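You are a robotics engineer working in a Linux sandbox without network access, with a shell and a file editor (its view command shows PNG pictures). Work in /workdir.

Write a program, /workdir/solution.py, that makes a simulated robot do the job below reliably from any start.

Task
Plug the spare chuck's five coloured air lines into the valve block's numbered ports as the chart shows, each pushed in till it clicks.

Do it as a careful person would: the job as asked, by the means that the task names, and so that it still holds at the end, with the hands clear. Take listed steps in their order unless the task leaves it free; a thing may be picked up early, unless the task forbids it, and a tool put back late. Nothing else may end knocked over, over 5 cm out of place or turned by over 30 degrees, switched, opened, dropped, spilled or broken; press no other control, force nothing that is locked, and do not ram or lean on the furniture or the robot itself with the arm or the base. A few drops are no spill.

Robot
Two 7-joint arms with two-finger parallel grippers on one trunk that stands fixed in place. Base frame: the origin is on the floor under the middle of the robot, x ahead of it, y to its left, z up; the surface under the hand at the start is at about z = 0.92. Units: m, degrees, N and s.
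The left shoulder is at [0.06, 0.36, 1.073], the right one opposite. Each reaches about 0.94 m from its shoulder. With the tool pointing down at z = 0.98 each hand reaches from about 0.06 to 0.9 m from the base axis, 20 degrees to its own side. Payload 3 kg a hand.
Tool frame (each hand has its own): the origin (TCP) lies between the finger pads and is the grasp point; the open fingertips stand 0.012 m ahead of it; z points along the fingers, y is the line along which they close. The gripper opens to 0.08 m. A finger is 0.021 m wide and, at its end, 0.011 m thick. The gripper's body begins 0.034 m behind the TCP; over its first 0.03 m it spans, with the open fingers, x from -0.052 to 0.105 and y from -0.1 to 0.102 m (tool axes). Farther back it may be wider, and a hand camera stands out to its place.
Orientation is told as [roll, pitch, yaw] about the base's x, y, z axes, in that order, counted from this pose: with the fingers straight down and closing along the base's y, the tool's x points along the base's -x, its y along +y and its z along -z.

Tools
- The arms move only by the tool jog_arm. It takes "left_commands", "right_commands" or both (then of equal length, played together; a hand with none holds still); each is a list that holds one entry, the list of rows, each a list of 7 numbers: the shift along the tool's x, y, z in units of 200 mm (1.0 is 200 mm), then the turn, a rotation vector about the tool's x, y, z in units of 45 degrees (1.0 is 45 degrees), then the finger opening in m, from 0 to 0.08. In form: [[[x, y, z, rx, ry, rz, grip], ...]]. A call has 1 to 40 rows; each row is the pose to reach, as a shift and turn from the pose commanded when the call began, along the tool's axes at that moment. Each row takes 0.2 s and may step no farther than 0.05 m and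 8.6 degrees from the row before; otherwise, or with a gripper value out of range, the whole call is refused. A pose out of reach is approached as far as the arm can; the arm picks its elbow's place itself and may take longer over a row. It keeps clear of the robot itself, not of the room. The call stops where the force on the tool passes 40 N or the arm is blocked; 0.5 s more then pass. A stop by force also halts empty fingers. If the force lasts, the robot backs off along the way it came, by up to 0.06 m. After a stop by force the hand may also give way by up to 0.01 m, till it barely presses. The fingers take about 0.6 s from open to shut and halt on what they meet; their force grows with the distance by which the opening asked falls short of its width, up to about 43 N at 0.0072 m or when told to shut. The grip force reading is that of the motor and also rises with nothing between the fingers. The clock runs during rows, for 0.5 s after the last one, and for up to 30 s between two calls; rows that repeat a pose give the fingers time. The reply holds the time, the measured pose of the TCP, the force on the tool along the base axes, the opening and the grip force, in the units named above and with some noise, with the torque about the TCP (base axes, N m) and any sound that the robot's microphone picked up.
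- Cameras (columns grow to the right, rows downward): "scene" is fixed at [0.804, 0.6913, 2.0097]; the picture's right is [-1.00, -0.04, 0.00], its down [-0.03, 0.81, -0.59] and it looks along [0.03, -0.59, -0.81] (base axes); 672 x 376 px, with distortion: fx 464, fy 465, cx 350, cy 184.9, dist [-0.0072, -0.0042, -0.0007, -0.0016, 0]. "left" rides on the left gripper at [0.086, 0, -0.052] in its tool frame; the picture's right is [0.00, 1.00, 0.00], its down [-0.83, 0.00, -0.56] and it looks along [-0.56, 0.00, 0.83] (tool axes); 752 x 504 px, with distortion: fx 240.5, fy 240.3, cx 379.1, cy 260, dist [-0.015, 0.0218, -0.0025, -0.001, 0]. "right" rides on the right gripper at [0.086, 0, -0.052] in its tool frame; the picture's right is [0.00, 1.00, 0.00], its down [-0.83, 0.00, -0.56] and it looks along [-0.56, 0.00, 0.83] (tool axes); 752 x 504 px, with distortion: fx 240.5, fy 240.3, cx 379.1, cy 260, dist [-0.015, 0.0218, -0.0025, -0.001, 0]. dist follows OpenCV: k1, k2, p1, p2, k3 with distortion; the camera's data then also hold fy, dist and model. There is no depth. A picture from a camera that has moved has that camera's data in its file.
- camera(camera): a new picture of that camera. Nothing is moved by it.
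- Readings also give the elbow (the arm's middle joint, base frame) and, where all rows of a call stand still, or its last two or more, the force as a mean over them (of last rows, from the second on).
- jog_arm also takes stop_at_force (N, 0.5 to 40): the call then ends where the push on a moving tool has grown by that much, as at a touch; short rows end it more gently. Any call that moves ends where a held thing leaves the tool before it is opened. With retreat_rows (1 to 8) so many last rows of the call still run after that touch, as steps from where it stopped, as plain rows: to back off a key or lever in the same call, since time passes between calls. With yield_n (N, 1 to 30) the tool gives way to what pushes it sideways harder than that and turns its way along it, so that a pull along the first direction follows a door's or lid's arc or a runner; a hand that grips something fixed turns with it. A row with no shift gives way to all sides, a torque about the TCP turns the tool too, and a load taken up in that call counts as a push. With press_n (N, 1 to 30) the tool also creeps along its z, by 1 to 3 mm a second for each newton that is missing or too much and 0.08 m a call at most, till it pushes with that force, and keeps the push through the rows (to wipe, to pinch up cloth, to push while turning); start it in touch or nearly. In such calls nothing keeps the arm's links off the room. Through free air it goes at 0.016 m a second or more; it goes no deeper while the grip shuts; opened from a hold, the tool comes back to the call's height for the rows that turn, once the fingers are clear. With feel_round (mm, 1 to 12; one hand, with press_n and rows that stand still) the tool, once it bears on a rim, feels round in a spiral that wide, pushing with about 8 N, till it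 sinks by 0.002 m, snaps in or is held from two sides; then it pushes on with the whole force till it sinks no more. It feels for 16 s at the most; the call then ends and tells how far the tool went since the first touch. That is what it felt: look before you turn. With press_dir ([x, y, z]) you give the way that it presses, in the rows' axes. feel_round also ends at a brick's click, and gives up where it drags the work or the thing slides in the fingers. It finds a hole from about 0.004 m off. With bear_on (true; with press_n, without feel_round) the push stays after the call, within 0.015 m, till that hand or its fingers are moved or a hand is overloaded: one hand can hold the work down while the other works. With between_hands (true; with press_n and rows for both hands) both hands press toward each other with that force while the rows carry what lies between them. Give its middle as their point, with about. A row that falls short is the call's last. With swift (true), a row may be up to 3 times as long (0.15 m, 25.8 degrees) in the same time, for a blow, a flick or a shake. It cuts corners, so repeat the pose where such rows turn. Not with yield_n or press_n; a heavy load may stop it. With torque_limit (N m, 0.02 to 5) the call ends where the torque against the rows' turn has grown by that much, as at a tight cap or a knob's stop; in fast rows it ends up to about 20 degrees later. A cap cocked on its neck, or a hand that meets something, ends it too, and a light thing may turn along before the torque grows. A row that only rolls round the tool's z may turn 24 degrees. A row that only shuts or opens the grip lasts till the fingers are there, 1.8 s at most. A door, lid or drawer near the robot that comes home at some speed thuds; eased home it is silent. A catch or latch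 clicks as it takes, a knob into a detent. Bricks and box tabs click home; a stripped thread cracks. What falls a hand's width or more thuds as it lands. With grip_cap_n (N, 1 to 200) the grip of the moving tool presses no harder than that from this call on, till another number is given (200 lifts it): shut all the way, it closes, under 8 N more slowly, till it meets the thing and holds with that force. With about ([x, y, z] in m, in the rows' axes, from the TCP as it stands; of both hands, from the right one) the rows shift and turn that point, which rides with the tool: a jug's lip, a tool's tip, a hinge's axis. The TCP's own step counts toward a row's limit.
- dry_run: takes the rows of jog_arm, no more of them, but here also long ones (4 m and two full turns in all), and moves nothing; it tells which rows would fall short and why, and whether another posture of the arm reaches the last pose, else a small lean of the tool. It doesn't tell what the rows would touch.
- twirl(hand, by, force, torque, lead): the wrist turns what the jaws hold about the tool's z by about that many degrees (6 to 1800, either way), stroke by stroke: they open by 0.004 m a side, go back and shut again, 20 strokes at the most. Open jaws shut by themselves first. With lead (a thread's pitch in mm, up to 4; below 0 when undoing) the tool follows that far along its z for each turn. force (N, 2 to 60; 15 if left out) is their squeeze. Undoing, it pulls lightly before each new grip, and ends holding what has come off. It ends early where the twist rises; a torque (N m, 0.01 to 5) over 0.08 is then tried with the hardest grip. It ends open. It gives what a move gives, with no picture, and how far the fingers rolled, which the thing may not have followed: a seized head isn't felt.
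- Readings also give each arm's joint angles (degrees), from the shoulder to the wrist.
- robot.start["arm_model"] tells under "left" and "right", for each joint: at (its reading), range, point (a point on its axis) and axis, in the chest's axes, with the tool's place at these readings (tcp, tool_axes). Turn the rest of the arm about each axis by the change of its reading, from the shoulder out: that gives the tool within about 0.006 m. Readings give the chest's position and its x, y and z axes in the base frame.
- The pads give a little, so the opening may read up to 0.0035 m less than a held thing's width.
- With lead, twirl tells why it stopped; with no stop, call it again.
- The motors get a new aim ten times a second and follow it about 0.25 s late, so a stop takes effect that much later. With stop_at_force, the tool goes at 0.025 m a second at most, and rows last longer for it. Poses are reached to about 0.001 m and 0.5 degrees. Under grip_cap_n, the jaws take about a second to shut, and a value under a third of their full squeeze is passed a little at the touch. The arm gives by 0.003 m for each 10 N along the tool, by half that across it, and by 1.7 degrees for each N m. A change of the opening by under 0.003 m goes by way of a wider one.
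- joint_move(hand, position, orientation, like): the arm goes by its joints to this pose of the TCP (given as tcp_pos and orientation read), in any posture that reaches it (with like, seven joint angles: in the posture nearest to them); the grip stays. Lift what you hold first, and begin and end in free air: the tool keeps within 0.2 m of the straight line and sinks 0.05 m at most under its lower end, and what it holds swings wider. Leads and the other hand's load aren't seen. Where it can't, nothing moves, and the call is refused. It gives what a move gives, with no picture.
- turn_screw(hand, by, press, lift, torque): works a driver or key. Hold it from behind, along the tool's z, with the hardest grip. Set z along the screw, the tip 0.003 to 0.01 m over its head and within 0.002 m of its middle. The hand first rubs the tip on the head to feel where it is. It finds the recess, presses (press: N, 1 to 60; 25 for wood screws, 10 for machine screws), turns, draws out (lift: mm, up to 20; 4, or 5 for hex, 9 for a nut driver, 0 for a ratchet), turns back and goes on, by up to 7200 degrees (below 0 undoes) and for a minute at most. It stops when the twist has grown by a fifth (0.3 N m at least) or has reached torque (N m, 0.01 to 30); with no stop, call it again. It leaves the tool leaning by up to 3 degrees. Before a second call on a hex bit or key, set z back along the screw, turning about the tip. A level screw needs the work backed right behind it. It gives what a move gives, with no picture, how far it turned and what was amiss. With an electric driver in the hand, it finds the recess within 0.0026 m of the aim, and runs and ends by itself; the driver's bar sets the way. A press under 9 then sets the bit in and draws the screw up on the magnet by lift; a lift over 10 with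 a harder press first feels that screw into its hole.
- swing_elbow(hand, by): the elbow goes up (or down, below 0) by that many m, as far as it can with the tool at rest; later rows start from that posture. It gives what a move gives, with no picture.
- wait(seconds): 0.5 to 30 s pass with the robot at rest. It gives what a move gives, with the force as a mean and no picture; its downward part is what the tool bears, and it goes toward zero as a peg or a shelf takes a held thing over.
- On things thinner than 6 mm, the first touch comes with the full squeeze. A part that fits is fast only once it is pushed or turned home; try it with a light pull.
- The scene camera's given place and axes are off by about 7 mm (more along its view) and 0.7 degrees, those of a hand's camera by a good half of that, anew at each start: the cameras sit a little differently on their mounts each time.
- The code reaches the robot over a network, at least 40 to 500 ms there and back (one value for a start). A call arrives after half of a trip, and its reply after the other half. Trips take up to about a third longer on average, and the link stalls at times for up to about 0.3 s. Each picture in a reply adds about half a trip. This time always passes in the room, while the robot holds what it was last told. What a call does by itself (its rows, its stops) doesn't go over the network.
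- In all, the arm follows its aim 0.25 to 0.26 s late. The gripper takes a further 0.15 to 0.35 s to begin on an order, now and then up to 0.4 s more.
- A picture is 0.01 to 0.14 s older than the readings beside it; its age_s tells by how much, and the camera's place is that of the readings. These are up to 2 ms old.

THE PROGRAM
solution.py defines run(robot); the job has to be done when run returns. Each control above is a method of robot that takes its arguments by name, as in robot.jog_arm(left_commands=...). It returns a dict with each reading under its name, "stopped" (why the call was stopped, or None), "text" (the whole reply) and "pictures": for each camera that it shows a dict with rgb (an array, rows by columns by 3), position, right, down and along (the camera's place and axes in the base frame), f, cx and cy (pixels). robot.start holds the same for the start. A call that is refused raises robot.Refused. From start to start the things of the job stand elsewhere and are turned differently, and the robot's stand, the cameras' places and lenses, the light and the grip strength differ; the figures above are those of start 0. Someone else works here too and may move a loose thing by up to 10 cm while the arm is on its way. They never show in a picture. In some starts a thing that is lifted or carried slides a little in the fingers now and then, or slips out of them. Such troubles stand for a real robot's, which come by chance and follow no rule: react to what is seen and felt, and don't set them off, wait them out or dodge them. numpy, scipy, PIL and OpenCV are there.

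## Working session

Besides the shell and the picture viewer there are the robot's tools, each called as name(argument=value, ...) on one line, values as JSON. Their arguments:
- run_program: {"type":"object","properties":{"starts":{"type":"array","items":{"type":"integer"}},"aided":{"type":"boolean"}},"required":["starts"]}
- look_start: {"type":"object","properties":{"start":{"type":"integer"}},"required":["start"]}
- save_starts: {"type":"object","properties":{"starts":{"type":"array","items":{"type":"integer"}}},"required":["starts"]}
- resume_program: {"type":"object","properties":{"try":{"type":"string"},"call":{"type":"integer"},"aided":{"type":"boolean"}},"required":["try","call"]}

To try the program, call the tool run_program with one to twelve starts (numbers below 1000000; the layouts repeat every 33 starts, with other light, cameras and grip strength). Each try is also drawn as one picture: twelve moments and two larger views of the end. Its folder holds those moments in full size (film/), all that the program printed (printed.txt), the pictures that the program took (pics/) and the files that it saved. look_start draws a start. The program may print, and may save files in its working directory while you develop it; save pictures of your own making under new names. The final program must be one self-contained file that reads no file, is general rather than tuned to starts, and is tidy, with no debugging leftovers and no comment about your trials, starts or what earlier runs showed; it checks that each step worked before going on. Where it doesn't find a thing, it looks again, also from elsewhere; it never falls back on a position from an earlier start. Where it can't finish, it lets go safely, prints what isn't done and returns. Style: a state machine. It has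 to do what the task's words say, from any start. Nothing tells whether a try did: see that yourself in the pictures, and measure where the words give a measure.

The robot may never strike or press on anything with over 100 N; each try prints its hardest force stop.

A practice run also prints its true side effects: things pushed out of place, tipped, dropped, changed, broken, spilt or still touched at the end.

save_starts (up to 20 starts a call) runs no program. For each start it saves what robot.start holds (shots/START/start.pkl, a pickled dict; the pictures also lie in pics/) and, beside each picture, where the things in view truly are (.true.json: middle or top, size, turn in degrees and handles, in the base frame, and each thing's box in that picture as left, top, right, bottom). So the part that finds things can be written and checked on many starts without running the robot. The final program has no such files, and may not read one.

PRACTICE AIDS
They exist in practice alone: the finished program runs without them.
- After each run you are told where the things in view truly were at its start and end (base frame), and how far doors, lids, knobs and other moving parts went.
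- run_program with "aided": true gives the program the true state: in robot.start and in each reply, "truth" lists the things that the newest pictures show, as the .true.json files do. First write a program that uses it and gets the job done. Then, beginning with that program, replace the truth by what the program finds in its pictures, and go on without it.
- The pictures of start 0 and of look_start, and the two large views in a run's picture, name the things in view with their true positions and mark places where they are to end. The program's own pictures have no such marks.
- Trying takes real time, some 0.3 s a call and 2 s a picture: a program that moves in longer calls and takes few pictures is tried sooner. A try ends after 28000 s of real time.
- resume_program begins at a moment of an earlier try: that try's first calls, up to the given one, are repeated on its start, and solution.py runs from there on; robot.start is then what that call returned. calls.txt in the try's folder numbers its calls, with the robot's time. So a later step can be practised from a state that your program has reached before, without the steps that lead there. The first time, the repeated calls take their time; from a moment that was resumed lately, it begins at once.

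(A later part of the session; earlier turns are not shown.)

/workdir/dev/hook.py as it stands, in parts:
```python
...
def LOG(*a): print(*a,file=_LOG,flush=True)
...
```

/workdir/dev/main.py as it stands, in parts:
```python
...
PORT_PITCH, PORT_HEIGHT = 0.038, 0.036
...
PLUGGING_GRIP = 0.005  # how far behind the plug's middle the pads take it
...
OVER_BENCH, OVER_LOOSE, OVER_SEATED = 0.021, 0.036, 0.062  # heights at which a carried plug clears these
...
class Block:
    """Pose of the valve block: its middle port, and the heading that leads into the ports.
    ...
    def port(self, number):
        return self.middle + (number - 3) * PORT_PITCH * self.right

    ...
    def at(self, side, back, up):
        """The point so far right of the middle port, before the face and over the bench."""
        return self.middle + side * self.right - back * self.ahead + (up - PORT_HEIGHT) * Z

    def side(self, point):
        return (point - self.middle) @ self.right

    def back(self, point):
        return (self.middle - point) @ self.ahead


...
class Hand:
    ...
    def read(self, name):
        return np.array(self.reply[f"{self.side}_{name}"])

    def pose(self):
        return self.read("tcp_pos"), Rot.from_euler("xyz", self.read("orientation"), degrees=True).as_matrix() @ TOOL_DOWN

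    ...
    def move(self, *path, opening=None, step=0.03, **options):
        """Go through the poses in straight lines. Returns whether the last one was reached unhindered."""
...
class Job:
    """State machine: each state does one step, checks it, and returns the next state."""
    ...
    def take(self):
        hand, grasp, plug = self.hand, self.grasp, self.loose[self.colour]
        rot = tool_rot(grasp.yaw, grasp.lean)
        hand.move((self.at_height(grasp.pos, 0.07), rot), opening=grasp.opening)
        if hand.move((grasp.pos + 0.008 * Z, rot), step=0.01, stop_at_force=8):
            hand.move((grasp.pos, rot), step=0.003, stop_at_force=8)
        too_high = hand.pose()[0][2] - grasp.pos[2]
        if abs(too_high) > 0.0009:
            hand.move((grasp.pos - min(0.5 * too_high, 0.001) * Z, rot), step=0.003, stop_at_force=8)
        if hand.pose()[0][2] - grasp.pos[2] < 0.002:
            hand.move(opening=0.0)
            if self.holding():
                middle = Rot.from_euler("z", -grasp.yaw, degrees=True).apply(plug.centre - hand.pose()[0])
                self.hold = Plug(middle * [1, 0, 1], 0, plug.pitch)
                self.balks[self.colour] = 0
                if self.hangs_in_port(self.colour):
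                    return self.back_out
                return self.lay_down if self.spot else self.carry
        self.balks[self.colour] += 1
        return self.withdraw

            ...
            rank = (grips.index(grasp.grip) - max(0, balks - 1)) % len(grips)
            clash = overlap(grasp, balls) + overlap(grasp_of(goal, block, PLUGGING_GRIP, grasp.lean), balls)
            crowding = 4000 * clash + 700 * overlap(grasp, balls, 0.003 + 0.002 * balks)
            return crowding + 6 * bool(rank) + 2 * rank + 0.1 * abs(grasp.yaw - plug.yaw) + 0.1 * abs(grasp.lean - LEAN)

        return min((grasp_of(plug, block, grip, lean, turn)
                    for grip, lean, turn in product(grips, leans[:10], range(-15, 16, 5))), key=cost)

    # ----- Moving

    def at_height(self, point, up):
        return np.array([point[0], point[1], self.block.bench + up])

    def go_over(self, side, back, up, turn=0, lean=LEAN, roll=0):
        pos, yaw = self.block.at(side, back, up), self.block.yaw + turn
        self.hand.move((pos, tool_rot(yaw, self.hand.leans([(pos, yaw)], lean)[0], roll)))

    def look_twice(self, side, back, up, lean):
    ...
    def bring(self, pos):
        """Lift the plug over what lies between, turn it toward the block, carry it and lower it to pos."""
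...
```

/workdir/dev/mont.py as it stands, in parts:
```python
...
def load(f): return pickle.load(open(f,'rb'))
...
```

View /workdir/v/a.png

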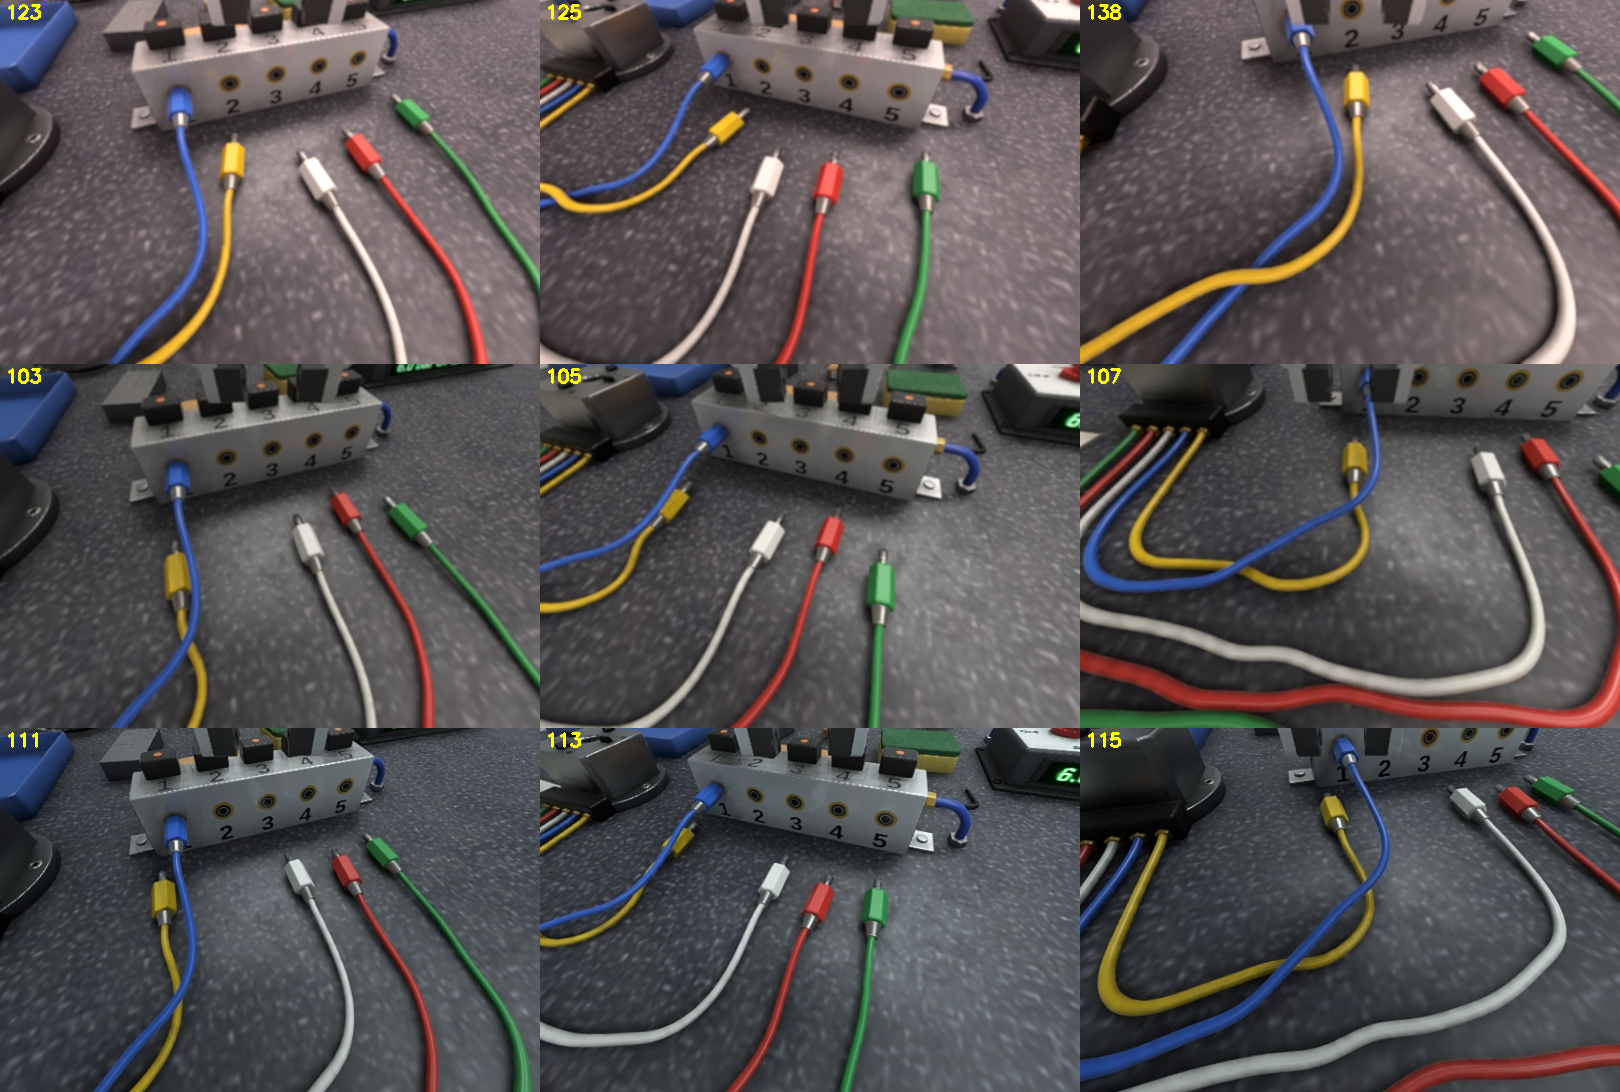

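```bash
cd /workdir && dev/sh runs/015_start74 106 200 150 | grep -A6 "NOTE grasp" | grep -v "STATE\|^--" | cut -c1-150 | head -60; dev/sh runs/015_start113 114 150 150 | grep -A7 "NOTE grasp" | grep -v "STATE\|^--" | cut -c1-150 | head -30
```

```text
NOTE grasp grip 0.026 turn 0 lean 11 overlap 0.0 0.0 (0.75,68,7.9 y4 p4) err [-0.8  0.4  0.8] [0.6138 0.1167 0.9351]
#108 t185.6 [0.6123, 0.1174, 0.9897] [0.1, -10.8, 48.2] F [-0.3, 0.4, -1.1] gap 0.0161 0.0  
#109 t188.5 [0.6138, 0.1169, 0.9437] [0.1, -10.9, 48.2] F [0.8, 1.0, 2.1] gap 0.0161 0.0  {'saf': 8}
#110 t190.2 [0.6147, 0.1175, 0.9383] [-0.1, -11.3, 48.4] F [2.7, 2.7, 5.1] gap 0.0161 0.0  {'saf': 8}
#111 t191.6 [0.6148, 0.1175, 0.9381] [-0.1, -11.3, 48.4] F [1.8, 2.5, 6.4] gap 0.0158 0.0  {'saf': 8}
#112 t192.8 [0.6148, 0.1175, 0.9381] [-0.1, -11.3, 48.4] F [2.6, 2.6, 6.3] gap 0.0158 0.1  
NOTE grasp grip 0.026 turn 0 lean 15 overlap 0.0 0.0 (0.75,67,7.0 y2 p0) err [-0.3  1.1 -0.2] [0.6134 0.1173 0.9357]
#120 t206.7 [0.6124, 0.1174, 0.9898] [0.2, -14.9, 47.2] F [0.6, -0.2, -0.8] gap 0.0158 0.0  
#121 t209.6 [0.6135, 0.1176, 0.9438] [0.1, -14.9, 47.3] F [0.3, 0.4, 0.7] gap 0.0158 0.1  {'saf': 8}
#122 t211.4 [0.6143, 0.1182, 0.938] [0.0, -15.1, 47.4] F [1.2, 1.8, 6.4] gap 0.0157 0.1  {'saf': 8}
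#123 t212.7 [0.6141, 0.1182, 0.9379] [-0.1, -15.2, 47.4] F [2.6, 2.4, 6.8] gap 0.0158 0.0  {'saf': 8}
#124 t213.8 [0.6141, 0.1182, 0.9379] [-0.1, -15.2, 47.4] F [2.2, 2.1, 6.5] gap 0.0158 0.0  
NOTE grasp grip 0.016 turn -15 lean 23 overlap 0.0 0.7 (0.72,68,7.0 y3 p0) err [-0.5  0.5 -0.2] [0.6174 0.1244 0.9365]
#132 t226.8 [0.6166, 0.1242, 0.9896] [0.1, -23.2, 32.9] F [1.0, 0.5, 0.3] gap 0.0247 0.2  
#133 t229.7 [0.618, 0.1253, 0.9446] [0.1, -23.2, 32.9] F [0.0, 1.2, -0.1] gap 0.0247 0.1  {'saf': 8}
#134 t231.3 [0.6178, 0.1259, 0.9391] [0.1, -23.4, 33.0] F [0.4, 1.8, 3.8] gap 0.0245 0.0  {'saf': 8}
#135 t232.6 [0.6175, 0.1259, 0.9389] [0.0, -23.5, 33.1] F [1.3, 3.6, 4.2] gap 0.0243 0.0  {'saf': 8}
#136 t233.7 [0.6175, 0.1259, 0.9389] [0.0, -23.5, 33.1] F [3.0, 2.1, 4.6] gap 0.0243 0.1  
NOTE grasp grip 0.026 turn 0 lean 23 overlap 0.0 0.0 (0.70,68,7.0 y3 p0) err [ 0.2  1.  -0.2] [0.6111 0.1165 0.9365]
#144 t246.5 [0.6111, 0.1164, 0.9902] [-0.1, -22.9, 48.4] F [1.0, 0.2, -0.3] gap 0.0155 0.0  
#145 t249.4 [0.6101, 0.1158, 0.9458] [-0.2, -22.9, 48.4] F [0.4, -0.1, -0.3] gap 0.0155 0.0  {'saf': 8}
#146 t251.1 [0.6117, 0.1166, 0.9392] [-0.3, -23.1, 48.5] F [1.8, 2.2, 2.9] gap 0.0155 0.1  {'saf': 8}
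#147 t252.4 [0.6115, 0.117, 0.9389] [-0.3, -23.2, 48.5] F [1.6, 1.2, 4.7] gap 0.0158 0.6  {'saf': 8}
#148 t253.5 [0.6115, 0.117, 0.9389] [-0.4, -23.2, 48.5] F [1.4, 1.0, 4.7] gap 0.0158 0.6  
NOTE grasp grip 0.036 turn 0 lean 11 overlap 0.0 0.0 (0.69,69,7.0 y4 p0) err [-0.6  0.5 -0.2] [0.6055 0.1103 0.9351]
#156 t266.2 [0.6061, 0.1096, 0.9897] [0.0, -11.0, 48.6] F [0.3, -0.4, 0.3] gap 0.0158 0.0  
#157 t269.1 [0.6055, 0.1106, 0.9433] [0.0, -11.0, 48.6] F [0.9, 0.7, 1.1] gap 0.0158 0.0  {'saf': 8}
#158 t270.8 [0.6058, 0.1111, 0.9395] [-0.1, -11.3, 48.6] F [1.0, 1.4, 6.2] gap 0.0158 0.0  {'saf': 8}
#159 t272.2 [0.6063, 0.1112, 0.9393] [-0.1, -11.3, 48.6] F [0.5, 1.3, 7.3] gap 0.0157 0.0  {'saf': 8}
#160 t273.3 [0.6064, 0.111, 0.9393] [-0.1, -11.3, 48.6] F [0.6, 0.4, 7.5] gap 0.0158 0.0  
NOTE grasp grip 0.036 turn 0 lean 11 overlap 0.0 0.0 (0.67,69,7.0 y3 p0) err [-0.6  1.1 -0.2] [0.6041 0.1113 0.9351]
#168 t286.3 [0.6026, 0.1119, 0.9896] [0.1, -11.1, 47.7] F [-0.2, 0.3, -0.3] gap 0.0158 0.1  
#169 t289.3 [0.6039, 0.1114, 0.9435] [0.1, -11.1, 47.7] F [0.6, 0.9, 0.7] gap 0.0158 0.2  {'saf': 8}
#170 t291.3 [0.6048, 0.1119, 0.9413] [0.0, -11.3, 47.7] F [-0.5, -1.1, 3.0] gap 0.0158 0.0 ['STOP 4 '] {'saf': 8}
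#171 t293.0 [0.6048, 0.1118, 0.9394] [-0.2, -11.6, 47.8] F [0.2, 1.6, 10.1] gap 0.0158 0.2  {'saf': 8}
#172 t294.1 [0.6048, 0.1119, 0.9393] [-0.2, -11.6, 47.8] F [-1.0, 1.0, 11.2] gap 0.0158 0.1  
NOTE grasp grip 0.036 turn 0 lean 13 overlap 0.0 0.0 (0.67,69,7.0 y4 p0) err [-0.4  1.1 -0.2] [0.6043 0.1107 0.9354]
#180 t307.4 [0.6042, 0.1106, 0.9887] [0.0, -12.9, 48.1] F [0.4, -0.4, 0.2] gap 0.0158 0.1  
#181 t310.4 [0.604, 0.11, 0.9438] [0.0, -12.9, 48.2] F [0.5, 0.8, 0.8] gap 0.0158 0.1  {'saf': 8}
#182 t312.1 [0.6042, 0.1102, 0.9412] [-0.1, -12.9, 48.2] F [0.7, 0.2, 3.5] gap 0.0158 0.4 ['STOP 4 '] {'saf': 8}
#183 t313.9 [0.6047, 0.1106, 0.941] [-0.1, -12.9, 48.2] F [0.0, -0.5, 3.8] gap 0.0158 0.1 ['STOP 4 '] {'saf': 8}
#184 t315.0 [0.6048, 0.1107, 0.9409] [-0.1, -12.9, 48.2] F [0.9, 0.4, 3.0] gap 0.0158 0.4  
NOTE grasp grip 0.026 turn -15 lean 23 overlap 0.0 0.0 (0.66,69,7.7 y3 p3) err [-0.3  0.4  0.5] [0.6087 0.1177 0.9365]
#192 t328.1 [0.6081, 0.1181, 0.9899] [0.1, -23.2, 33.0] F [-0.6, -0.3, 0.4] gap 0.0186 0.0  
#193 t331.1 [0.6093, 0.1179, 0.9437] [0.1, -23.2, 33.0] F [0.3, 0.7, 0.7] gap 0.0186 0.1  {'saf': 8}
#194 t332.8 [0.6099, 0.1187, 0.9387] [0.0, -23.3, 33.1] F [0.7, 0.5, 2.0] gap 0.0185 0.0  {'saf': 8}
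#195 t334.1 [0.6097, 0.1186, 0.9384] [-0.3, -23.1, 33.4] F [1.5, 3.7, 5.9] gap 0.0187 0.1  {'saf': 8}
#196 t335.5 [0.6097, 0.1175, 0.9386] [-0.2, -23.0, 33.3] F [1.4, -0.5, 4.7] gap 0.0031 27.4  
      moved yellow air plug [0.63, 0.139, 0.928] -> [0.635, 0.134, 0.929] -55.0 97
NOTE grasp grip 0.036 turn -15 lean 15 overlap 1.0 4.0 (0.55,47,7.0 y1 p0) err [ 0.2 -0.3 -0.4] [0.5802 0.0246 0.9354]
#116 t215.5 [0.58, 0.0248, 0.9883] [0.0, -15.0, 31.3] F [0.2, 0.0, 0.2] gap 0.019 0.1  
#117 t218.7 [0.5803, 0.0253, 0.9428] [0.0, -14.9, 30.8] F [0.7, 0.8, 0.8] gap 0.019 0.1  {'saf': 8}
#118 t220.5 [0.5807, 0.0257, 0.938] [-0.1, -15.2, 31.0] F [1.5, 0.7, 5.1] gap 0.0187 0.0  {'saf': 8}
#119 t221.9 [0.5809, 0.0257, 0.9379] [-0.2, -15.2, 30.9] F [-0.3, 2.5, 7.0] gap 0.0187 0.1  {'saf': 8}
#120 t223.1 [0.5809, 0.0257, 0.9379] [-0.2, -15.1, 30.9] F [0.2, 0.4, 7.8] gap 0.0187 0.0  
#121 t225.6 [0.5778, 0.022, 1.0102] [0.0, -14.9, 30.8] F [-0.4, -0.7, 0.4] gap 0.019 0.0  
NOTE grasp grip 0.036 turn -15 lean 15 overlap 0.0 2.9 (0.55,47,7.0 y-0 p0) err [-0.1  0.4 -0.4] [0.5792 0.025  0.9354]
#128 t237.7 [0.5803, 0.0255, 0.9894] [0.0, -14.8, 29.4] F [-0.6, -0.2, 0.1] gap 0.019 0.0  
#129 t240.7 [0.5793, 0.0245, 0.9438] [-0.1, -14.9, 29.4] F [0.2, 0.7, 1.0] gap 0.019 0.1  {'saf': 8}
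#130 t242.6 [0.5788, 0.0258, 0.938] [-0.2, -15.1, 29.6] F [0.9, 0.7, 4.3] gap 0.019 0.0  {'saf': 8}
#131 t244.0 [0.5788, 0.026, 0.9378] [-0.3, -15.1, 29.6] F [2.6, -0.1, 5.9] gap 0.019 0.2  {'saf': 8}
#132 t245.2 [0.5788, 0.026, 0.9378] [-0.3, -15.1, 29.6] F [1.4, 0.9, 7.0] gap 0.019 0.4  
#133 t247.7 [0.5756, 0.0227, 1.0083] [0.0, -14.8, 29.4] F [-0.4, 0.6, 0.2] gap 0.019 0.0  
NOTE grasp grip 0.036 turn -15 lean 15 overlap 0.0 2.1 (0.55,47,7.0 y-1 p0) err [-0.2  0.4 -0.4] [0.5785 0.0255 0.9354]
#140 t259.6 [0.5786, 0.0259, 0.9898] [0.0, -14.8, 28.1] F [0.2, 0.1, 0.4] gap 0.019 0.1  
#141 t262.6 [0.5775, 0.0263, 0.9433] [0.0, -14.9, 28.2] F [-0.3, 0.1, 1.1] gap 0.019 0.0  {'saf': 8}
#142 t264.5 [0.5783, 0.026, 0.9365] [0.0, -14.9, 28.2] F [0.3, 0.6, 3.0] gap 0.019 0.1  {'saf': 8}
#143 t265.9 [0.5784, 0.026, 0.9364] [0.0, -14.9, 28.2] F [0.6, 0.8, 2.3] gap 0.019 0.0  {'saf': 8}
#144 t267.3 [0.5782, 0.0255, 0.9359] [-0.1, -15.0, 28.2] F [-0.3, -0.6, 1.8] gap 0.003 42.9  
      moved yellow air plug [0.607, 0.051, 0.927] -> [0.611, 0.044, 0.929] -60.0 95
```

```bash
cd /workdir && python - <<'EOF'
p='dev/main.py'; s=open(p).read()
def rep(a,b):
    global s
    assert s.count(a)==1,(s.count(a),a)
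    s=s.replace(a,b)
rep('''        hand.move((self.at_height(grasp.pos, 0.07), rot), opening=grasp.opening)
        if hand.move((grasp.pos + 0.008 * Z, rot), step=0.01, stop_at_force=8):
''','''        over = grasp.pos + 0.015 * Z
        beside = over + self.side_step(grasp)
        hand.move((self.at_height(beside, 0.07), rot), opening=grasp.opening)
        if hand.move((beside, rot), (over, rot), (grasp.pos + 0.008 * Z, rot), step=0.01, stop_at_force=8):
''')
rep('''        if hand.pose()[0][2] - grasp.pos[2] < 0.002:
''','''        if hand.pose()[0][2] - grasp.pos[2] < 0.002 + 0.0005 * min(self.balks[self.colour], 4):
''')
rep('''    # ----- Moving
''','''    def side_step(self, grasp):
        """How far aside the hand comes down in a tight place, so as to push the nearest hanging line away, not down."""
        block = self.block
        if grasp.grip == PLUGGING_GRIP or not self.seated:
            return np.zeros(3)
        gap = min(((grasp.pos - block.port(self.chart[colour])) @ block.right - 0.005 for colour in self.seated), key=abs)
        return np.sign(gap) * max(0.0, 0.04 - abs(gap)) * block.right

    # ----- Moving
''')
open(p,'w').write(s)
EOF
cat > dev/near.py <<'EOF'

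# ---- fault injection: drop beside a seated line
import random as _rd
_R=_rd.Random(); _LEFT=dict(near=2)
_carry=Job.carry
def carry(s):
    if _LEFT['near'] and s.seated and _R.random()<0.6:
        b=s.block; here=b.side(s.hand.aim[0]); goal=b.side(b.port(s.chart[s.colour])); lo,hi=sorted((here,goal))
        cands=[x for x in np.arange(lo,hi+1e-6,0.001) if min(abs(x-b.side(b.port(s.chart[c]))) for c in s.seated)<0.03]
        if cands:
            _LEFT['near']-=1; x=_R.choice(cands); back=_R.uniform(0.04,0.07)
            LOG('NOTE FAULT near',s.colour,round(x/PORT_PITCH+3,2),round(back,3))
            s.bring(b.at(x,back,OVER_SEATED+0.008))
            s.hand.move(opening=0.018); s.hand.move(opening=0.0)
            return s.put_back
    return _carry(s)
Job.carry=carry
EOF
cat dev/main.py dev/hook.py dev/near.py > solution.py
```

```text
(no output)
```

run_program(starts=[81,74,113,35,38,43,54,60], aided=true)

```text
start 81: the program ran to its end; ended at 381 s after 253 calls; force stops 0; side effects: none; picture: runs/016_start81/film.png
truly, at the start (base frame, m): yellow air line middle [0.526, 0.044, 0.923]; yellow air plug middle [0.619, 0.043, 0.927], turned -42.0 degrees; blue air line middle [0.517, 0.018, 0.923]; blue air plug middle [0.629, -0.011, 0.927], turned -42.0 degrees; white air line middle [0.519, 0.001, 0.923]; white air plug middle [0.651, -0.038, 0.927], turned -39.0 degrees; red air line middle [0.521, -0.014, 0.923]; red air plug middle [0.686, -0.061, 0.927], turned -42.0 degrees; green air line middle [0.535, -0.033, 0.923]; green air plug middle [0.744, -0.089, 0.927], turned -45.0 degrees; port chart middle [0.363, 0.248, 0.987], turned -47.0 degrees; finished parts tray middle [0.594, 0.382, 0.935], turned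 -45.0 degrees; finished workpiece middle [0.757, 0.247, 0.933], turned 35.0 degrees; nail brush middle [0.757, 0.106, 0.937], turned -45.0 degrees
truly, at the end (base frame, m): yellow air line middle [0.561, 0.041, 0.936]; yellow air plug middle [0.672, 0.038, 0.956], turned -45.0 degrees; blue air line middle [0.538, 0.04, 0.931]; blue air plug middle [0.645, 0.065, 0.956], turned -44.0 degrees; white air line middle [0.559, 0.013, 0.929]; white air plug middle [0.725, -0.016, 0.955], turned -45.0 degrees; red air line middle [0.564, -0.005, 0.929]; red air plug middle [0.752, -0.043, 0.956], turned -45.0 degrees; green air line middle [0.505, 0.0, 0.928]; green air plug middle [0.698, 0.011, 0.956], turned -45.0 degrees; nail brush middle [0.757, 0.106, 0.937], turned -45.0 degrees; hex key middle [0.863, 0.0, 0.922], turned -35.0 degrees; sponge middle [0.912, 0.078, 0.936]; finished workpiece middle [0.757, 0.247, 0.933], turned 35.0 degrees; rubber stamp middle [0.87, 0.191, 0.959], turned -45.0 degrees; port chart middle [0.363, 0.248, 0.987], turned -47.0 degrees
truly, parts that move: air supply valve turns from 0 (shut) to 90 (open) degrees: 90 at the start, 90 to 90 on the way, 90 at the end; chuck valve turns from 0 (shut) to 90 (open) degrees: 0 at the start, 0 to 0 on the way, 0 at the end
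Done: blue in port 1, yellow in port 2, green in port 3, white in port 4, red in port 5

start 74: the program ran to its end; ended at 485 s after 272 calls; force stops 0; side effects: none; picture: runs/016_start74/film.png
truly, at the start (base frame, m): yellow air line middle [0.544, 0.143, 0.925]; yellow air plug middle [0.621, 0.123, 0.927], turned -48.0 degrees; blue air line middle [0.554, 0.124, 0.923]; blue air plug middle [0.666, 0.098, 0.927], turned -41.0 degrees; white air line middle [0.552, 0.111, 0.923]; white air plug middle [0.691, 0.072, 0.927], turned -48.0 degrees; red air line middle [0.558, 0.097, 0.923]; red air plug middle [0.732, 0.056, 0.927], turned -47.0 degrees; green air line middle [0.555, 0.074, 0.923]; green air plug middle [0.743, 0.012, 0.927], turned -42.0 degrees; port chart middle [0.403, 0.347, 0.987], turned -52.0 degrees; finished parts tray middle [0.629, 0.488, 0.935], turned -45.0 degrees; nail brush middle [0.792, 0.212, 0.937], turned -45.0 degrees; finished workpiece middle [0.792, 0.354, 0.933], turned 35.0 degrees
truly, at the end (base frame, m): yellow air line middle [0.6, 0.147, 0.939]; yellow air plug middle [0.707, 0.144, 0.955], turned -45.0 degrees; blue air line middle [0.57, 0.145, 0.934]; blue air plug middle [0.68, 0.17, 0.955], turned -44.0 degrees; white air line middle [0.594, 0.12, 0.931]; white air plug middle [0.76, 0.09, 0.956], turned -45.0 degrees; red air line middle [0.598, 0.099, 0.929]; red air plug middle [0.788, 0.064, 0.956], turned -45.0 degrees; green air line middle [0.542, 0.112, 0.929]; green air plug middle [0.734, 0.117, 0.956], turned -45.0 degrees; nail brush middle [0.792, 0.212, 0.937], turned -45.0 degrees; hex key middle [0.898, 0.106, 0.922], turned -35.0 degrees; sponge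 middle [0.948, 0.184, 0.936]; port chart middle [0.403, 0.347, 0.987], turned -52.0 degrees; finished workpiece middle [0.792, 0.354, 0.933], turned 35.0 degrees; rubber stamp middle [0.905, 0.297, 0.959], turned -45.0 degrees
truly, parts that move: air supply valve turns from 0 (shut) to 90 (open) degrees: 90 at the start, 90 to 90 on the way, 90 at the end
Done: blue in port 1, yellow in port 2, green in port 3, white in port 4, red in port 5

start 113: the program ran to its end; ended at 372 s after 193 calls; force stops 0; side effects: none; picture: runs/016_start113/film.png
truly, at the start (base frame, m): yellow air line middle [0.51, 0.047, 0.923]; yellow air plug middle [0.591, 0.048, 0.927], turned -46.0 degrees; blue air line middle [0.52, 0.029, 0.923]; blue air plug middle [0.638, 0.019, 0.927], turned -40.0 degrees; white air line middle [0.523, 0.006, 0.923]; white air plug middle [0.667, -0.027, 0.927], turned -45.0 degrees; red air line middle [0.519, -0.011, 0.923]; red air plug middle [0.688, -0.059, 0.927], turned -51.0 degrees; green air line middle [0.524, -0.027, 0.923]; green air plug middle [0.72, -0.08, 0.927], turned -44.0 degrees; port chart middle [0.396, 0.263, 0.987], turned -51.0 degrees; finished parts tray middle [0.594, 0.382, 0.935], turned -45.0 degrees
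truly, at the end (base frame, m): yellow air line middle [0.563, 0.039, 0.937]; yellow air plug middle [0.672, 0.038, 0.956], turned -45.0 degrees; blue air line middle [0.534, 0.042, 0.931]; blue air plug middle [0.645, 0.065, 0.956], turned -44.0 degrees; white air line middle [0.555, 0.015, 0.931]; white air plug middle [0.725, -0.016, 0.956], turned -45.0 degrees; red air line middle [0.566, -0.007, 0.932]; red air plug middle [0.752, -0.042, 0.956], turned -45.0 degrees; green air line middle [0.507, 0.004, 0.929]; green air plug middle [0.699, 0.011, 0.956], turned -45.0 degrees; nail brush middle [0.757, 0.106, 0.937], turned -45.0 degrees; hex key middle [0.863, 0.0, 0.922], turned -35.0 degrees; sponge middle [0.912, 0.078, 0.936]; finished workpiece middle [0.757, 0.247, 0.933], turned 35.0 degrees; rubber stamp middle [0.87, 0.191, 0.959], turned -45.0 degrees; port chart middle [0.396, 0.263, 0.987], turned -51.0 degrees
truly, parts that move: air supply valve turns from 0 (shut) to 90 (open) degrees: 90 at the start, 90 to 90 on the way, 90 at the end; chuck valve turns from 0 (shut) to 90 (open) degrees: 0 at the start, 0 to 0 on the way, 0 at the end
Done: blue in port 1, yellow in port 2, green in port 3, white in port 4, red in port 5

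start 35: the program ran to its end; ended at 379 s after 237 calls; force stops 0; side effects: none; picture: runs/016_start35/film.png
truly, at the start (base frame, m): yellow air line middle [0.514, -0.034, 0.923]; yellow air plug middle [0.598, -0.056, 0.927], turned -48.0 degrees; blue air line middle [0.518, -0.05, 0.923]; blue air plug middle [0.63, -0.072, 0.927], turned -43.0 degrees; white air line middle [0.526, -0.064, 0.923]; white air plug middle [0.675, -0.091, 0.927], turned -45.0 degrees; red air line middle [0.526, -0.078, 0.923]; red air plug middle [0.7, -0.118, 0.927], turned -44.0 degrees; green air line middle [0.52, -0.101, 0.923]; green air plug middle [0.714, -0.167, 0.927], turned -52.0 degrees; port chart middle [0.347, 0.151, 0.987], turned -28.0 degrees; finished parts tray middle [0.594, 0.311, 0.935], turned -45.0 degrees; finished workpiece middle [0.757, 0.177, 0.933], turned 35.0 degrees; nail brush middle [0.757, 0.036, 0.937], turned -45.0 degrees
truly, at the end (base frame, m): yellow air line middle [0.562, -0.029, 0.937]; yellow air plug middle [0.672, -0.032, 0.956], turned -45.0 degrees; blue air line middle [0.535, -0.03, 0.932]; blue air plug middle [0.644, -0.006, 0.956], turned -45.0 degrees; white air line middle [0.557, -0.057, 0.93]; white air plug middle [0.725, -0.086, 0.956], turned -45.0 degrees; red air line middle [0.568, -0.077, 0.93]; red air plug middle [0.751, -0.115, 0.956], turned -44.0 degrees; green air line middle [0.505, -0.063, 0.928]; green air plug middle [0.698, -0.06, 0.957], turned -45.0 degrees; nail brush middle [0.757, 0.036, 0.937], turned -45.0 degrees; hex key middle [0.863, -0.07, 0.922], turned -35.0 degrees; sponge middle [0.912, 0.007, 0.936]; finished workpiece middle [0.757, 0.177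, 0.933], turned 35.0 degrees; rubber stamp middle [0.87, 0.121, 0.959], turned -45.0 degrees; air supply valve middle [1.023, -0.095, 0.982], turned to 90.0 degrees (shut 0.0, open 90.0)
truly, parts that move: air supply valve turns from 0 (shut) to 90 (open) degrees: 90 at the start, 90 to 90 on the way, 90 at the end; chuck valve turns from 0 (shut) to 90 (open) degrees: 0 at the start, 0 to 0 on the way, 0 at the end
Done: blue in port 1, yellow in port 2, green in port 3, white in port 4, red in port 5

start 38: the program ran to its end; ended at 503 s after 269 calls; force stops 0; side effects: none; picture: runs/016_start38/film.png
truly, at the start (base frame, m): yellow air line middle [0.529, 0.04, 0.923]; yellow air plug middle [0.62, 0.038, 0.927], turned -38.0 degrees; blue air line middle [0.52, 0.021, 0.923]; blue air plug middle [0.634, -0.002, 0.927], turned -42.0 degrees; white air line middle [0.524, 0.008, 0.923]; white air plug middle [0.67, -0.024, 0.927], turned -45.0 degrees; red air line middle [0.529, -0.006, 0.923]; red air plug middle [0.704, -0.04, 0.927], turned -41.0 degrees; green air line middle [0.53, -0.04, 0.923]; green air plug middle [0.719, -0.116, 0.927], turned -38.0 degrees; port chart middle [0.435, 0.321, 0.987], turned -44.0 degrees; finished parts tray middle [0.594, 0.382, 0.935], turned -45.0 degrees
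truly, at the end (base frame, m): yellow air line middle [0.561, 0.042, 0.936]; yellow air plug middle [0.671, 0.038, 0.956], turned -45.0 degrees; blue air line middle [0.534, 0.042, 0.932]; blue air plug middle [0.643, 0.064, 0.955], turned -46.0 degrees; white air line middle [0.558, 0.015, 0.931]; white air plug middle [0.725, -0.015, 0.956], turned -45.0 degrees; red air line middle [0.56, -0.005, 0.929]; red air plug middle [0.752, -0.042, 0.956], turned -45.0 degrees; green air line middle [0.504, 0.005, 0.929]; green air plug middle [0.699, 0.012, 0.956], turned -45.0 degrees; nail brush middle [0.757, 0.106, 0.937], turned -45.0 degrees; hex key middle [0.863, 0.0, 0.922], turned -35.0 degrees; sponge middle [0.912, 0.078, 0.936]; finished workpiece middle [0.757, 0.248, 0.933], turned 35.0 degrees; rubber stamp middle [0.87, 0.191, 0.959], turned -45.0 degrees; port chart middle [0.435, 0.321, 0.987], turned -44.0 degrees
truly, parts that move: air supply valve turns from 0 (shut) to 90 (open) degrees: 90 at the start, 90 to 90 on the way, 90 at the end
Done: blue in port 1, yellow in port 2, green in port 3, white in port 4, red in port 5

start 43: the program ran to its end; ended at 411 s after 254 calls; force stops 0; side effects: none; picture: runs/016_start43/film.png
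truly, at the start (base frame, m): yellow air line middle [0.396, -0.234, 0.923]; yellow air plug middle [0.455, -0.298, 0.927], turned -89.0 degrees; blue air line middle [0.381, -0.241, 0.923]; blue air plug middle [0.45, -0.334, 0.927], turned -96.0 degrees; white air line middle [0.366, -0.254, 0.923]; white air plug middle [0.442, -0.37, 0.927], turned -93.0 degrees; red air line middle [0.359, -0.274, 0.923]; red air plug middle [0.451, -0.415, 0.927], turned -86.0 degrees; green air line middle [0.342, -0.292, 0.923]; green air plug middle [0.426, -0.484, 0.927], turned -93.0 degrees; port chart middle [0.517, 0.005, 0.987], turned -88.0 degrees; finished parts tray middle [0.69, -0.05, 0.935], turned -90.0 degrees; hex key middle [0.61, -0.51, 0.922], turned -80.0 degrees; nail brush middle [0.61, -0.36, 0.937], turned -90.0 degrees; finished workpiece middle [0.71, -0.26, 0.933], turned -10.0 degrees
truly, at the end (base frame, m): yellow air line middle [0.425, -0.268, 0.938]; yellow air plug middle [0.502, -0.348, 0.956], turned -90.0 degrees; blue air line middle [0.408, -0.25, 0.932]; blue air plug middle [0.502, -0.31, 0.956], turned -90.0 degrees; white air line middle [0.404, -0.285, 0.931]; white air plug middle [0.502, -0.424, 0.956], turned -90.0 degrees; red air line middle [0.393, -0.304, 0.929]; red air plug middle [0.502, -0.462, 0.956], turned -90.0 degrees; green air line middle [0.361, -0.252, 0.929]; green air plug middle [0.502, -0.386, 0.956], turned -90.0 degrees; nail brush middle [0.61, -0.36, 0.937], turned -90.0 degrees; hex key middle [0.61, -0.51, 0.922], turned -80.0 degrees; sponge middle [0.7, -0.49, 0.936]; finished workpiece middle [0.71, -0.26, 0.933], turned -10.0 degrees; rubber stamp middle [0.75, -0.38, 0.959], turned -90.0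 degrees; air supply valve middle [0.706, -0.641, 0.982], turned to 90.0 degrees (shut 0.0, open 90.0)
truly, parts that move: air supply valve turns from 0 (shut) to 90 (open) degrees: 90 at the start, 90 to 90 on the way, 90 at the end; chuck valve turns from 0 (shut) to 90 (open) degrees: 0 at the start, 0 to 0 on the way, 0 at the end
Done: blue in port 1, yellow in port 2, green in port 3, white in port 4, red in port 5

start 54: the program ran to its end; ended at 516 s after 308 calls; force stops 0; side effects: none; picture: runs/016_start54/film.png
truly, at the start (base frame, m): yellow air line middle [0.548, -0.055, 0.923]; yellow air plug middle [0.636, -0.054, 0.927], turned -48.0 degrees; blue air line middle [0.55, -0.075, 0.923]; blue air plug middle [0.665, -0.082, 0.927], turned -46.0 degrees; white air line middle [0.555, -0.09, 0.923]; white air plug middle [0.699, -0.104, 0.927], turned -46.0 degrees; red air line middle [0.556, -0.117, 0.923]; red air plug middle [0.713, -0.157, 0.927], turned -39.0 degrees; green air line middle [0.57, -0.137, 0.923]; green air plug middle [0.777, -0.186, 0.927], turned -43.0 degrees; port chart middle [0.466, 0.203, 0.987], turned -36.0 degrees; finished parts tray middle [0.629, 0.276, 0.935], turned -45.0 degrees; finished workpiece middle [0.792, 0.141, 0.933], turned 35.0 degrees
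truly, at the end (base frame, m): yellow air line middle [0.596, -0.066, 0.937]; yellow air plug middle [0.707, -0.068, 0.956], turned -45.0 degrees; blue air line middle [0.571, -0.066, 0.93]; blue air plug middle [0.679, -0.042, 0.956], turned -46.0 degrees; white air line middle [0.597, -0.095, 0.934]; white air plug middle [0.761, -0.122, 0.956], turned -45.0 degrees; red air line middle [0.6, -0.111, 0.93]; red air plug middle [0.788, -0.149, 0.956], turned -45.0 degrees; green air line middle [0.541, -0.107, 0.929]; green air plug middle [0.734, -0.095, 0.956], turned -45.0 degrees; nail brush middle [0.792, 0.0, 0.937], turned -45.0 degrees; hex key middle [0.898, -0.106, 0.922], turned -35.0 degrees; sponge middle [0.948, -0.028, 0.936]; finished workpiece middle [0.792, 0.141, 0.933], turned 35.0 degrees; rubber stamp middle [0.905, 0.085, 0.959], turned -45.0 degrees; air supply valve middle [1.058, -0.131, 0.982], turned to 90.0 degrees (shut 0.0, open 90.0)
truly, parts that move: air supply valve turns from 0 (shut) to 90 (open) degrees: 90 at the start, 90 to 90 on the way, 90 at the end; chuck valve turns from 0 (shut) to 90 (open) degrees: 0 at the start, 0 to 0 on the way, 0 at the end
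Done: blue in port 1, yellow in port 2, green in port 3, white in port 4, red in port 5

start 60: the program ran to its end; ended at 503 s after 323 calls; force stops 0; side effects: none; picture: runs/016_start60/film.png
truly, at the start (base frame, m): yellow air line middle [0.351, -0.287, 0.923]; yellow air plug middle [0.416, -0.359, 0.927], turned -97.0 degrees; blue air line middle [0.334, -0.299, 0.923]; blue air plug middle [0.405, -0.396, 0.927], turned -94.0 degrees; white air line middle [0.322, -0.313, 0.923]; white air plug middle [0.401, -0.431, 0.927], turned -89.0 degrees; red air line middle [0.312, -0.327, 0.923]; red air plug middle [0.402, -0.473, 0.927], turned -88.0 degrees; green air line middle [0.302, -0.345, 0.923]; green air plug middle [0.396, -0.544, 0.927], turned -97.0 degrees; port chart middle [0.447, -0.048, 0.987], turned -94.0 degrees; finished parts tray middle [0.64, -0.1, 0.935], turned -90.0 degrees; nail brush middle [0.56, -0.41, 0.937], turned -90.0 degrees; hex key middle [0.56, -0.56, 0.922], turned -80.0 degrees; sponge middle [0.65, -0.54, 0.936]; air supply valve middle [0.656, -0.691, 0.982], turned to 90.0 degrees (shut 0.0, open 90.0)
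truly, at the end (base frame, m): yellow air line middle [0.375, -0.317, 0.937]; yellow air plug middle [0.452, -0.398, 0.956], turned -91.0 degrees; blue air line middle [0.359, -0.3, 0.929]; blue air plug middle [0.45, -0.36, 0.956], turned -91.0 degrees; white air line middle [0.353, -0.335, 0.931]; white air plug middle [0.452, -0.474, 0.956], turned -91.0 degrees; red air line middle [0.345, -0.353, 0.929]; red air plug middle [0.452, -0.512, 0.956], turned -90.0 degrees; green air line middle [0.31, -0.302, 0.929]; green air plug middle [0.452, -0.436, 0.956], turned -90.0 degrees; nail brush middle [0.56, -0.41, 0.937], turned -90.0 degrees; hex key middle [0.56, -0.56, 0.922], turned -80.0 degrees; sponge middle [0.65, -0.54, 0.936]; finished workpiece middle [0.66, -0.31, 0.933], turned -10.0 degrees; rubber stamp middle [0.7, -0.43, 0.959], turned -90.0 degrees; air supply valve middle [0.656, -0.691, 0.982], turned to 90.0 degrees (shut 0.0, open 90.0)
truly, parts that move: air supply valve turns from 0 (shut) to 90 (open) degrees: 90 at the start, 90 to 90 on the way, 90 at the end; chuck valve turns from 0 (shut) to 90 (open) degrees: 0 at the start, 0 to 0 on the way, 0 at the end
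Done: blue in port 1, yellow in port 2, green in port 3, white in port 4, red in port 5
```

```bash
cd /workdir && python dev/sum.py runs/016*; cat > dev/endchk.py <<'EOF'
import sys,pickle,numpy as np,glob
sys.path.insert(0,'dev')
from main import *
for run in sys.argv[1:]:
    rec=pickle.load(open(run+'/rec.pkl','rb')); cal=pickle.load(open(run+'/cal.pkl','rb')); b=Block(cal['middle'],cal['yaw'])
    T={t['name']:t for t in rec[-1]['truth']}
    print(run.split('/')[-1],' '.join(f"{c[0]}:{b.side(np.array(T[c+' air plug']['centre']))/PORT_PITCH+3:.2f}/{b.back(np.array(T[c+' air plug']['centre']))*1000:.1f}/{T[c+' air plug'].get('yaw',0):.0f}" for c in ('blue','yellow','green','white','red')))
EOF
python dev/endchk.py runs/016* runs/015* runs/012*
```

```text
016_start113 Y>-0.18 B [near] !put_back rear26 Y>-0.18 Y G>6.16 R W G | Done
016_start35 Y>-0.18 Y>-0.18 B Y G>6.21 R W [near] !put_back rear36 G>6.24 !stop@lay_down#181 rear36 !balk:g rear36 G>6.24 G | Done
016_start38 Y>-0.18 B [near] !put_back !balk:y !balk:y rear16 !balk:y rear26 Y>-0.18 [near] !put_back !stop@take#150 !stop@take#151 !balk:y !stop@take#161 !stop@take#162 !balk:y rear16 Y>-0.18 Y R W G | Done
016_start43 Y>-0.18 B R>4.17 W>3.11 [near] !put_back rear36 Y>-0.18 [near] !put_back Y>-0.24 Y G>6.18 R W G | Done
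016_start54 G>6.16 R>5.05 W Y>-0.18 B [near] !put_back !stop@take#133 !stop@take#134 !balk:y !stop@take#144 !stop@take#145 !balk:y rear16 !stop@take#155 !stop@take#156 !balk:y rear26 Y>-0.18 [near] !put_back !stop@take#199 !stop@take#200 !balk:y !stop@take#210 !stop@take#211 !balk:y rear16 !stop@take#221 !stop@take#222 !balk:y rear26 Y>-0.18 Y R G | Done
016_start60 Y>-0.18 B W>2.95 [near] !put_back !balk:y !stop@take#110 !stop@take#111 !balk:y rear16 !balk:y rear26 !balk:y rear36 Y>-0.24 [near] !put_back !stop@take#177 !stop@take#178 !balk:y !stop@take#188 !stop@take#189 !balk:y rear16 !stop@take#199 !stop@take#200 !balk:y rear26 Y>-0.18 Y G>6.21 R W G | Done
016_start74 Y>-0.18 Y>-0.18 B [near] !put_back Y>-0.18 [near] !put_back !stop@take#128 !stop@take#129 !balk:y !stop@take#139 !stop@take#140 !balk:y rear36 !balk:y rear36 !balk:y Y G>6.21 R W G | Done
016_start81 Y>-0.18 Y>-0.18 B [near] !put_back rear36 Y>-0.18 Y G>6.16 R W [near] !put_back rear16 !balk:g rear26 G>6.18 G | Done
016_start113 b:1.00/10.6/-44 y:2.00/10.4/-45 g:3.01/10.2/-45 w:4.00/10.7/-45 r:4.98/9.9/-45
016_start35 b:1.00/11.7/-45 y:2.01/10.2/-45 g:3.01/11.5/-45 w:4.00/10.6/-45 r:5.02/12.6/-44
016_start38 b:0.97/11.7/-46 y:1.98/10.3/-45 g:2.98/8.9/-45 w:3.97/9.6/-45 r:4.97/9.6/-45
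016_start43 b:0.99/9.1/-90 y:1.99/9.3/-90 g:2.99/9.5/-90 w:3.99/9.7/-90 r:4.99/9.9/-90
016_start54 b:1.00/11.2/-46 y:2.01/9.8/-45 g:3.01/9.9/-45 w:4.02/9.9/-45 r:5.02/10.0/-45
016_start60 b:1.01/12.6/-91 y:2.01/10.2/-91 g:3.01/9.9/-90 w:4.01/9.5/-91 r:5.01/9.2/-90
016_start74 b:1.03/11.1/-44 y:2.02/10.4/-45 g:3.02/10.4/-45 w:4.01/11.1/-45 r:5.01/9.7/-45
016_start81 b:1.02/10.4/-44 y:2.03/10.3/-45 g:3.01/11.0/-45 w:4.02/10.9/-45 r:5.02/10.8/-45
015_start107 b:0.99/9.4/-45 y:1.99/9.5/-45 g:3.00/9.5/-45 w:4.00/9.6/-45 r:4.99/9.0/-45
015_start113 b:1.00/12.1/-44 y:2.00/10.5/-45 g:2.99/11.1/-45 w:3.99/10.9/-46 r:5.00/10.7/-45
015_start74 b:1.03/11.4/-44 y:2.01/10.6/-45 g:3.02/10.5/-45 w:4.02/10.4/-45 r:5.01/9.6/-45
015_start81 b:0.99/12.8/-46 y:1.70/49.5/-57 g:5.72/49.5/-45 w:3.04/79.2/-39 r:4.12/70.7/-42
015_start85 b:1.02/9.3/-45 y:2.01/10.1/-46 g:3.01/10.2/-45 w:4.00/9.6/-45 r:5.00/9.7/-45
015_start96 b:0.98/10.1/-90 y:1.98/11.0/-92 g:2.98/10.0/-90 w:3.98/9.9/-89 r:4.98/9.9/-90
012_start35 b:1.02/11.0/-45 y:2.01/11.7/-45 g:3.01/10.2/-45 w:4.00/10.9/-45 r:5.01/10.9/-45
012_start36 b:1.03/9.7/-90 y:2.03/9.8/-90 g:3.03/9.9/-90 w:4.03/9.9/-90 r:5.03/10.0/-90
012_start37 b:0.97/9.2/-89 y:1.97/9.5/-90 g:2.97/9.9/-89 w:3.97/10.2/-90 r:4.97/10.6/-89
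012_start38 b:0.97/10.2/-45 y:1.99/9.5/-45 g:2.98/8.8/-45 w:3.97/9.5/-45 r:4.97/9.5/-45
012_start43 b:0.99/9.2/-90 y:1.99/9.3/-90 g:2.99/9.5/-90 w:3.99/9.6/-90 r:4.99/9.8/-90
012_start45 b:1.02/10.6/-44 y:2.00/10.0/-45 g:2.99/10.8/-45 w:4.01/10.2/-45 r:5.02/10.3/-45
012_start46 b:1.00/10.4/-90 y:2.00/10.4/-90 g:3.00/10.3/-90 w:4.00/10.2/-90 r:5.00/10.1/-90
012_start49 b:1.00/10.2/-45 y:1.99/10.9/-47 g:2.99/9.5/-45 w:3.98/10.2/-45 r:4.98/10.2/-45
012_start54 b:0.99/10.2/-45 y:2.00/10.1/-45 g:3.00/10.0/-45 w:3.99/10.6/-45 r:4.99/9.0/-45
012_start55 b:1.02/10.7/-45 y:2.03/10.5/-46 g:3.03/10.4/-44 w:4.04/10.3/-45 r:5.04/10.1/-45
012_start60 b:1.01/10.9/-90 y:2.01/9.8/-90 g:3.01/9.7/-90 w:4.01/9.6/-90 r:5.01/10.5/-90
012_start62 b:0.96/10.8/-45 y:1.99/10.2/-45 g:2.97/10.9/-46 w:3.96/10.2/-45 r:4.97/10.3/-45
```

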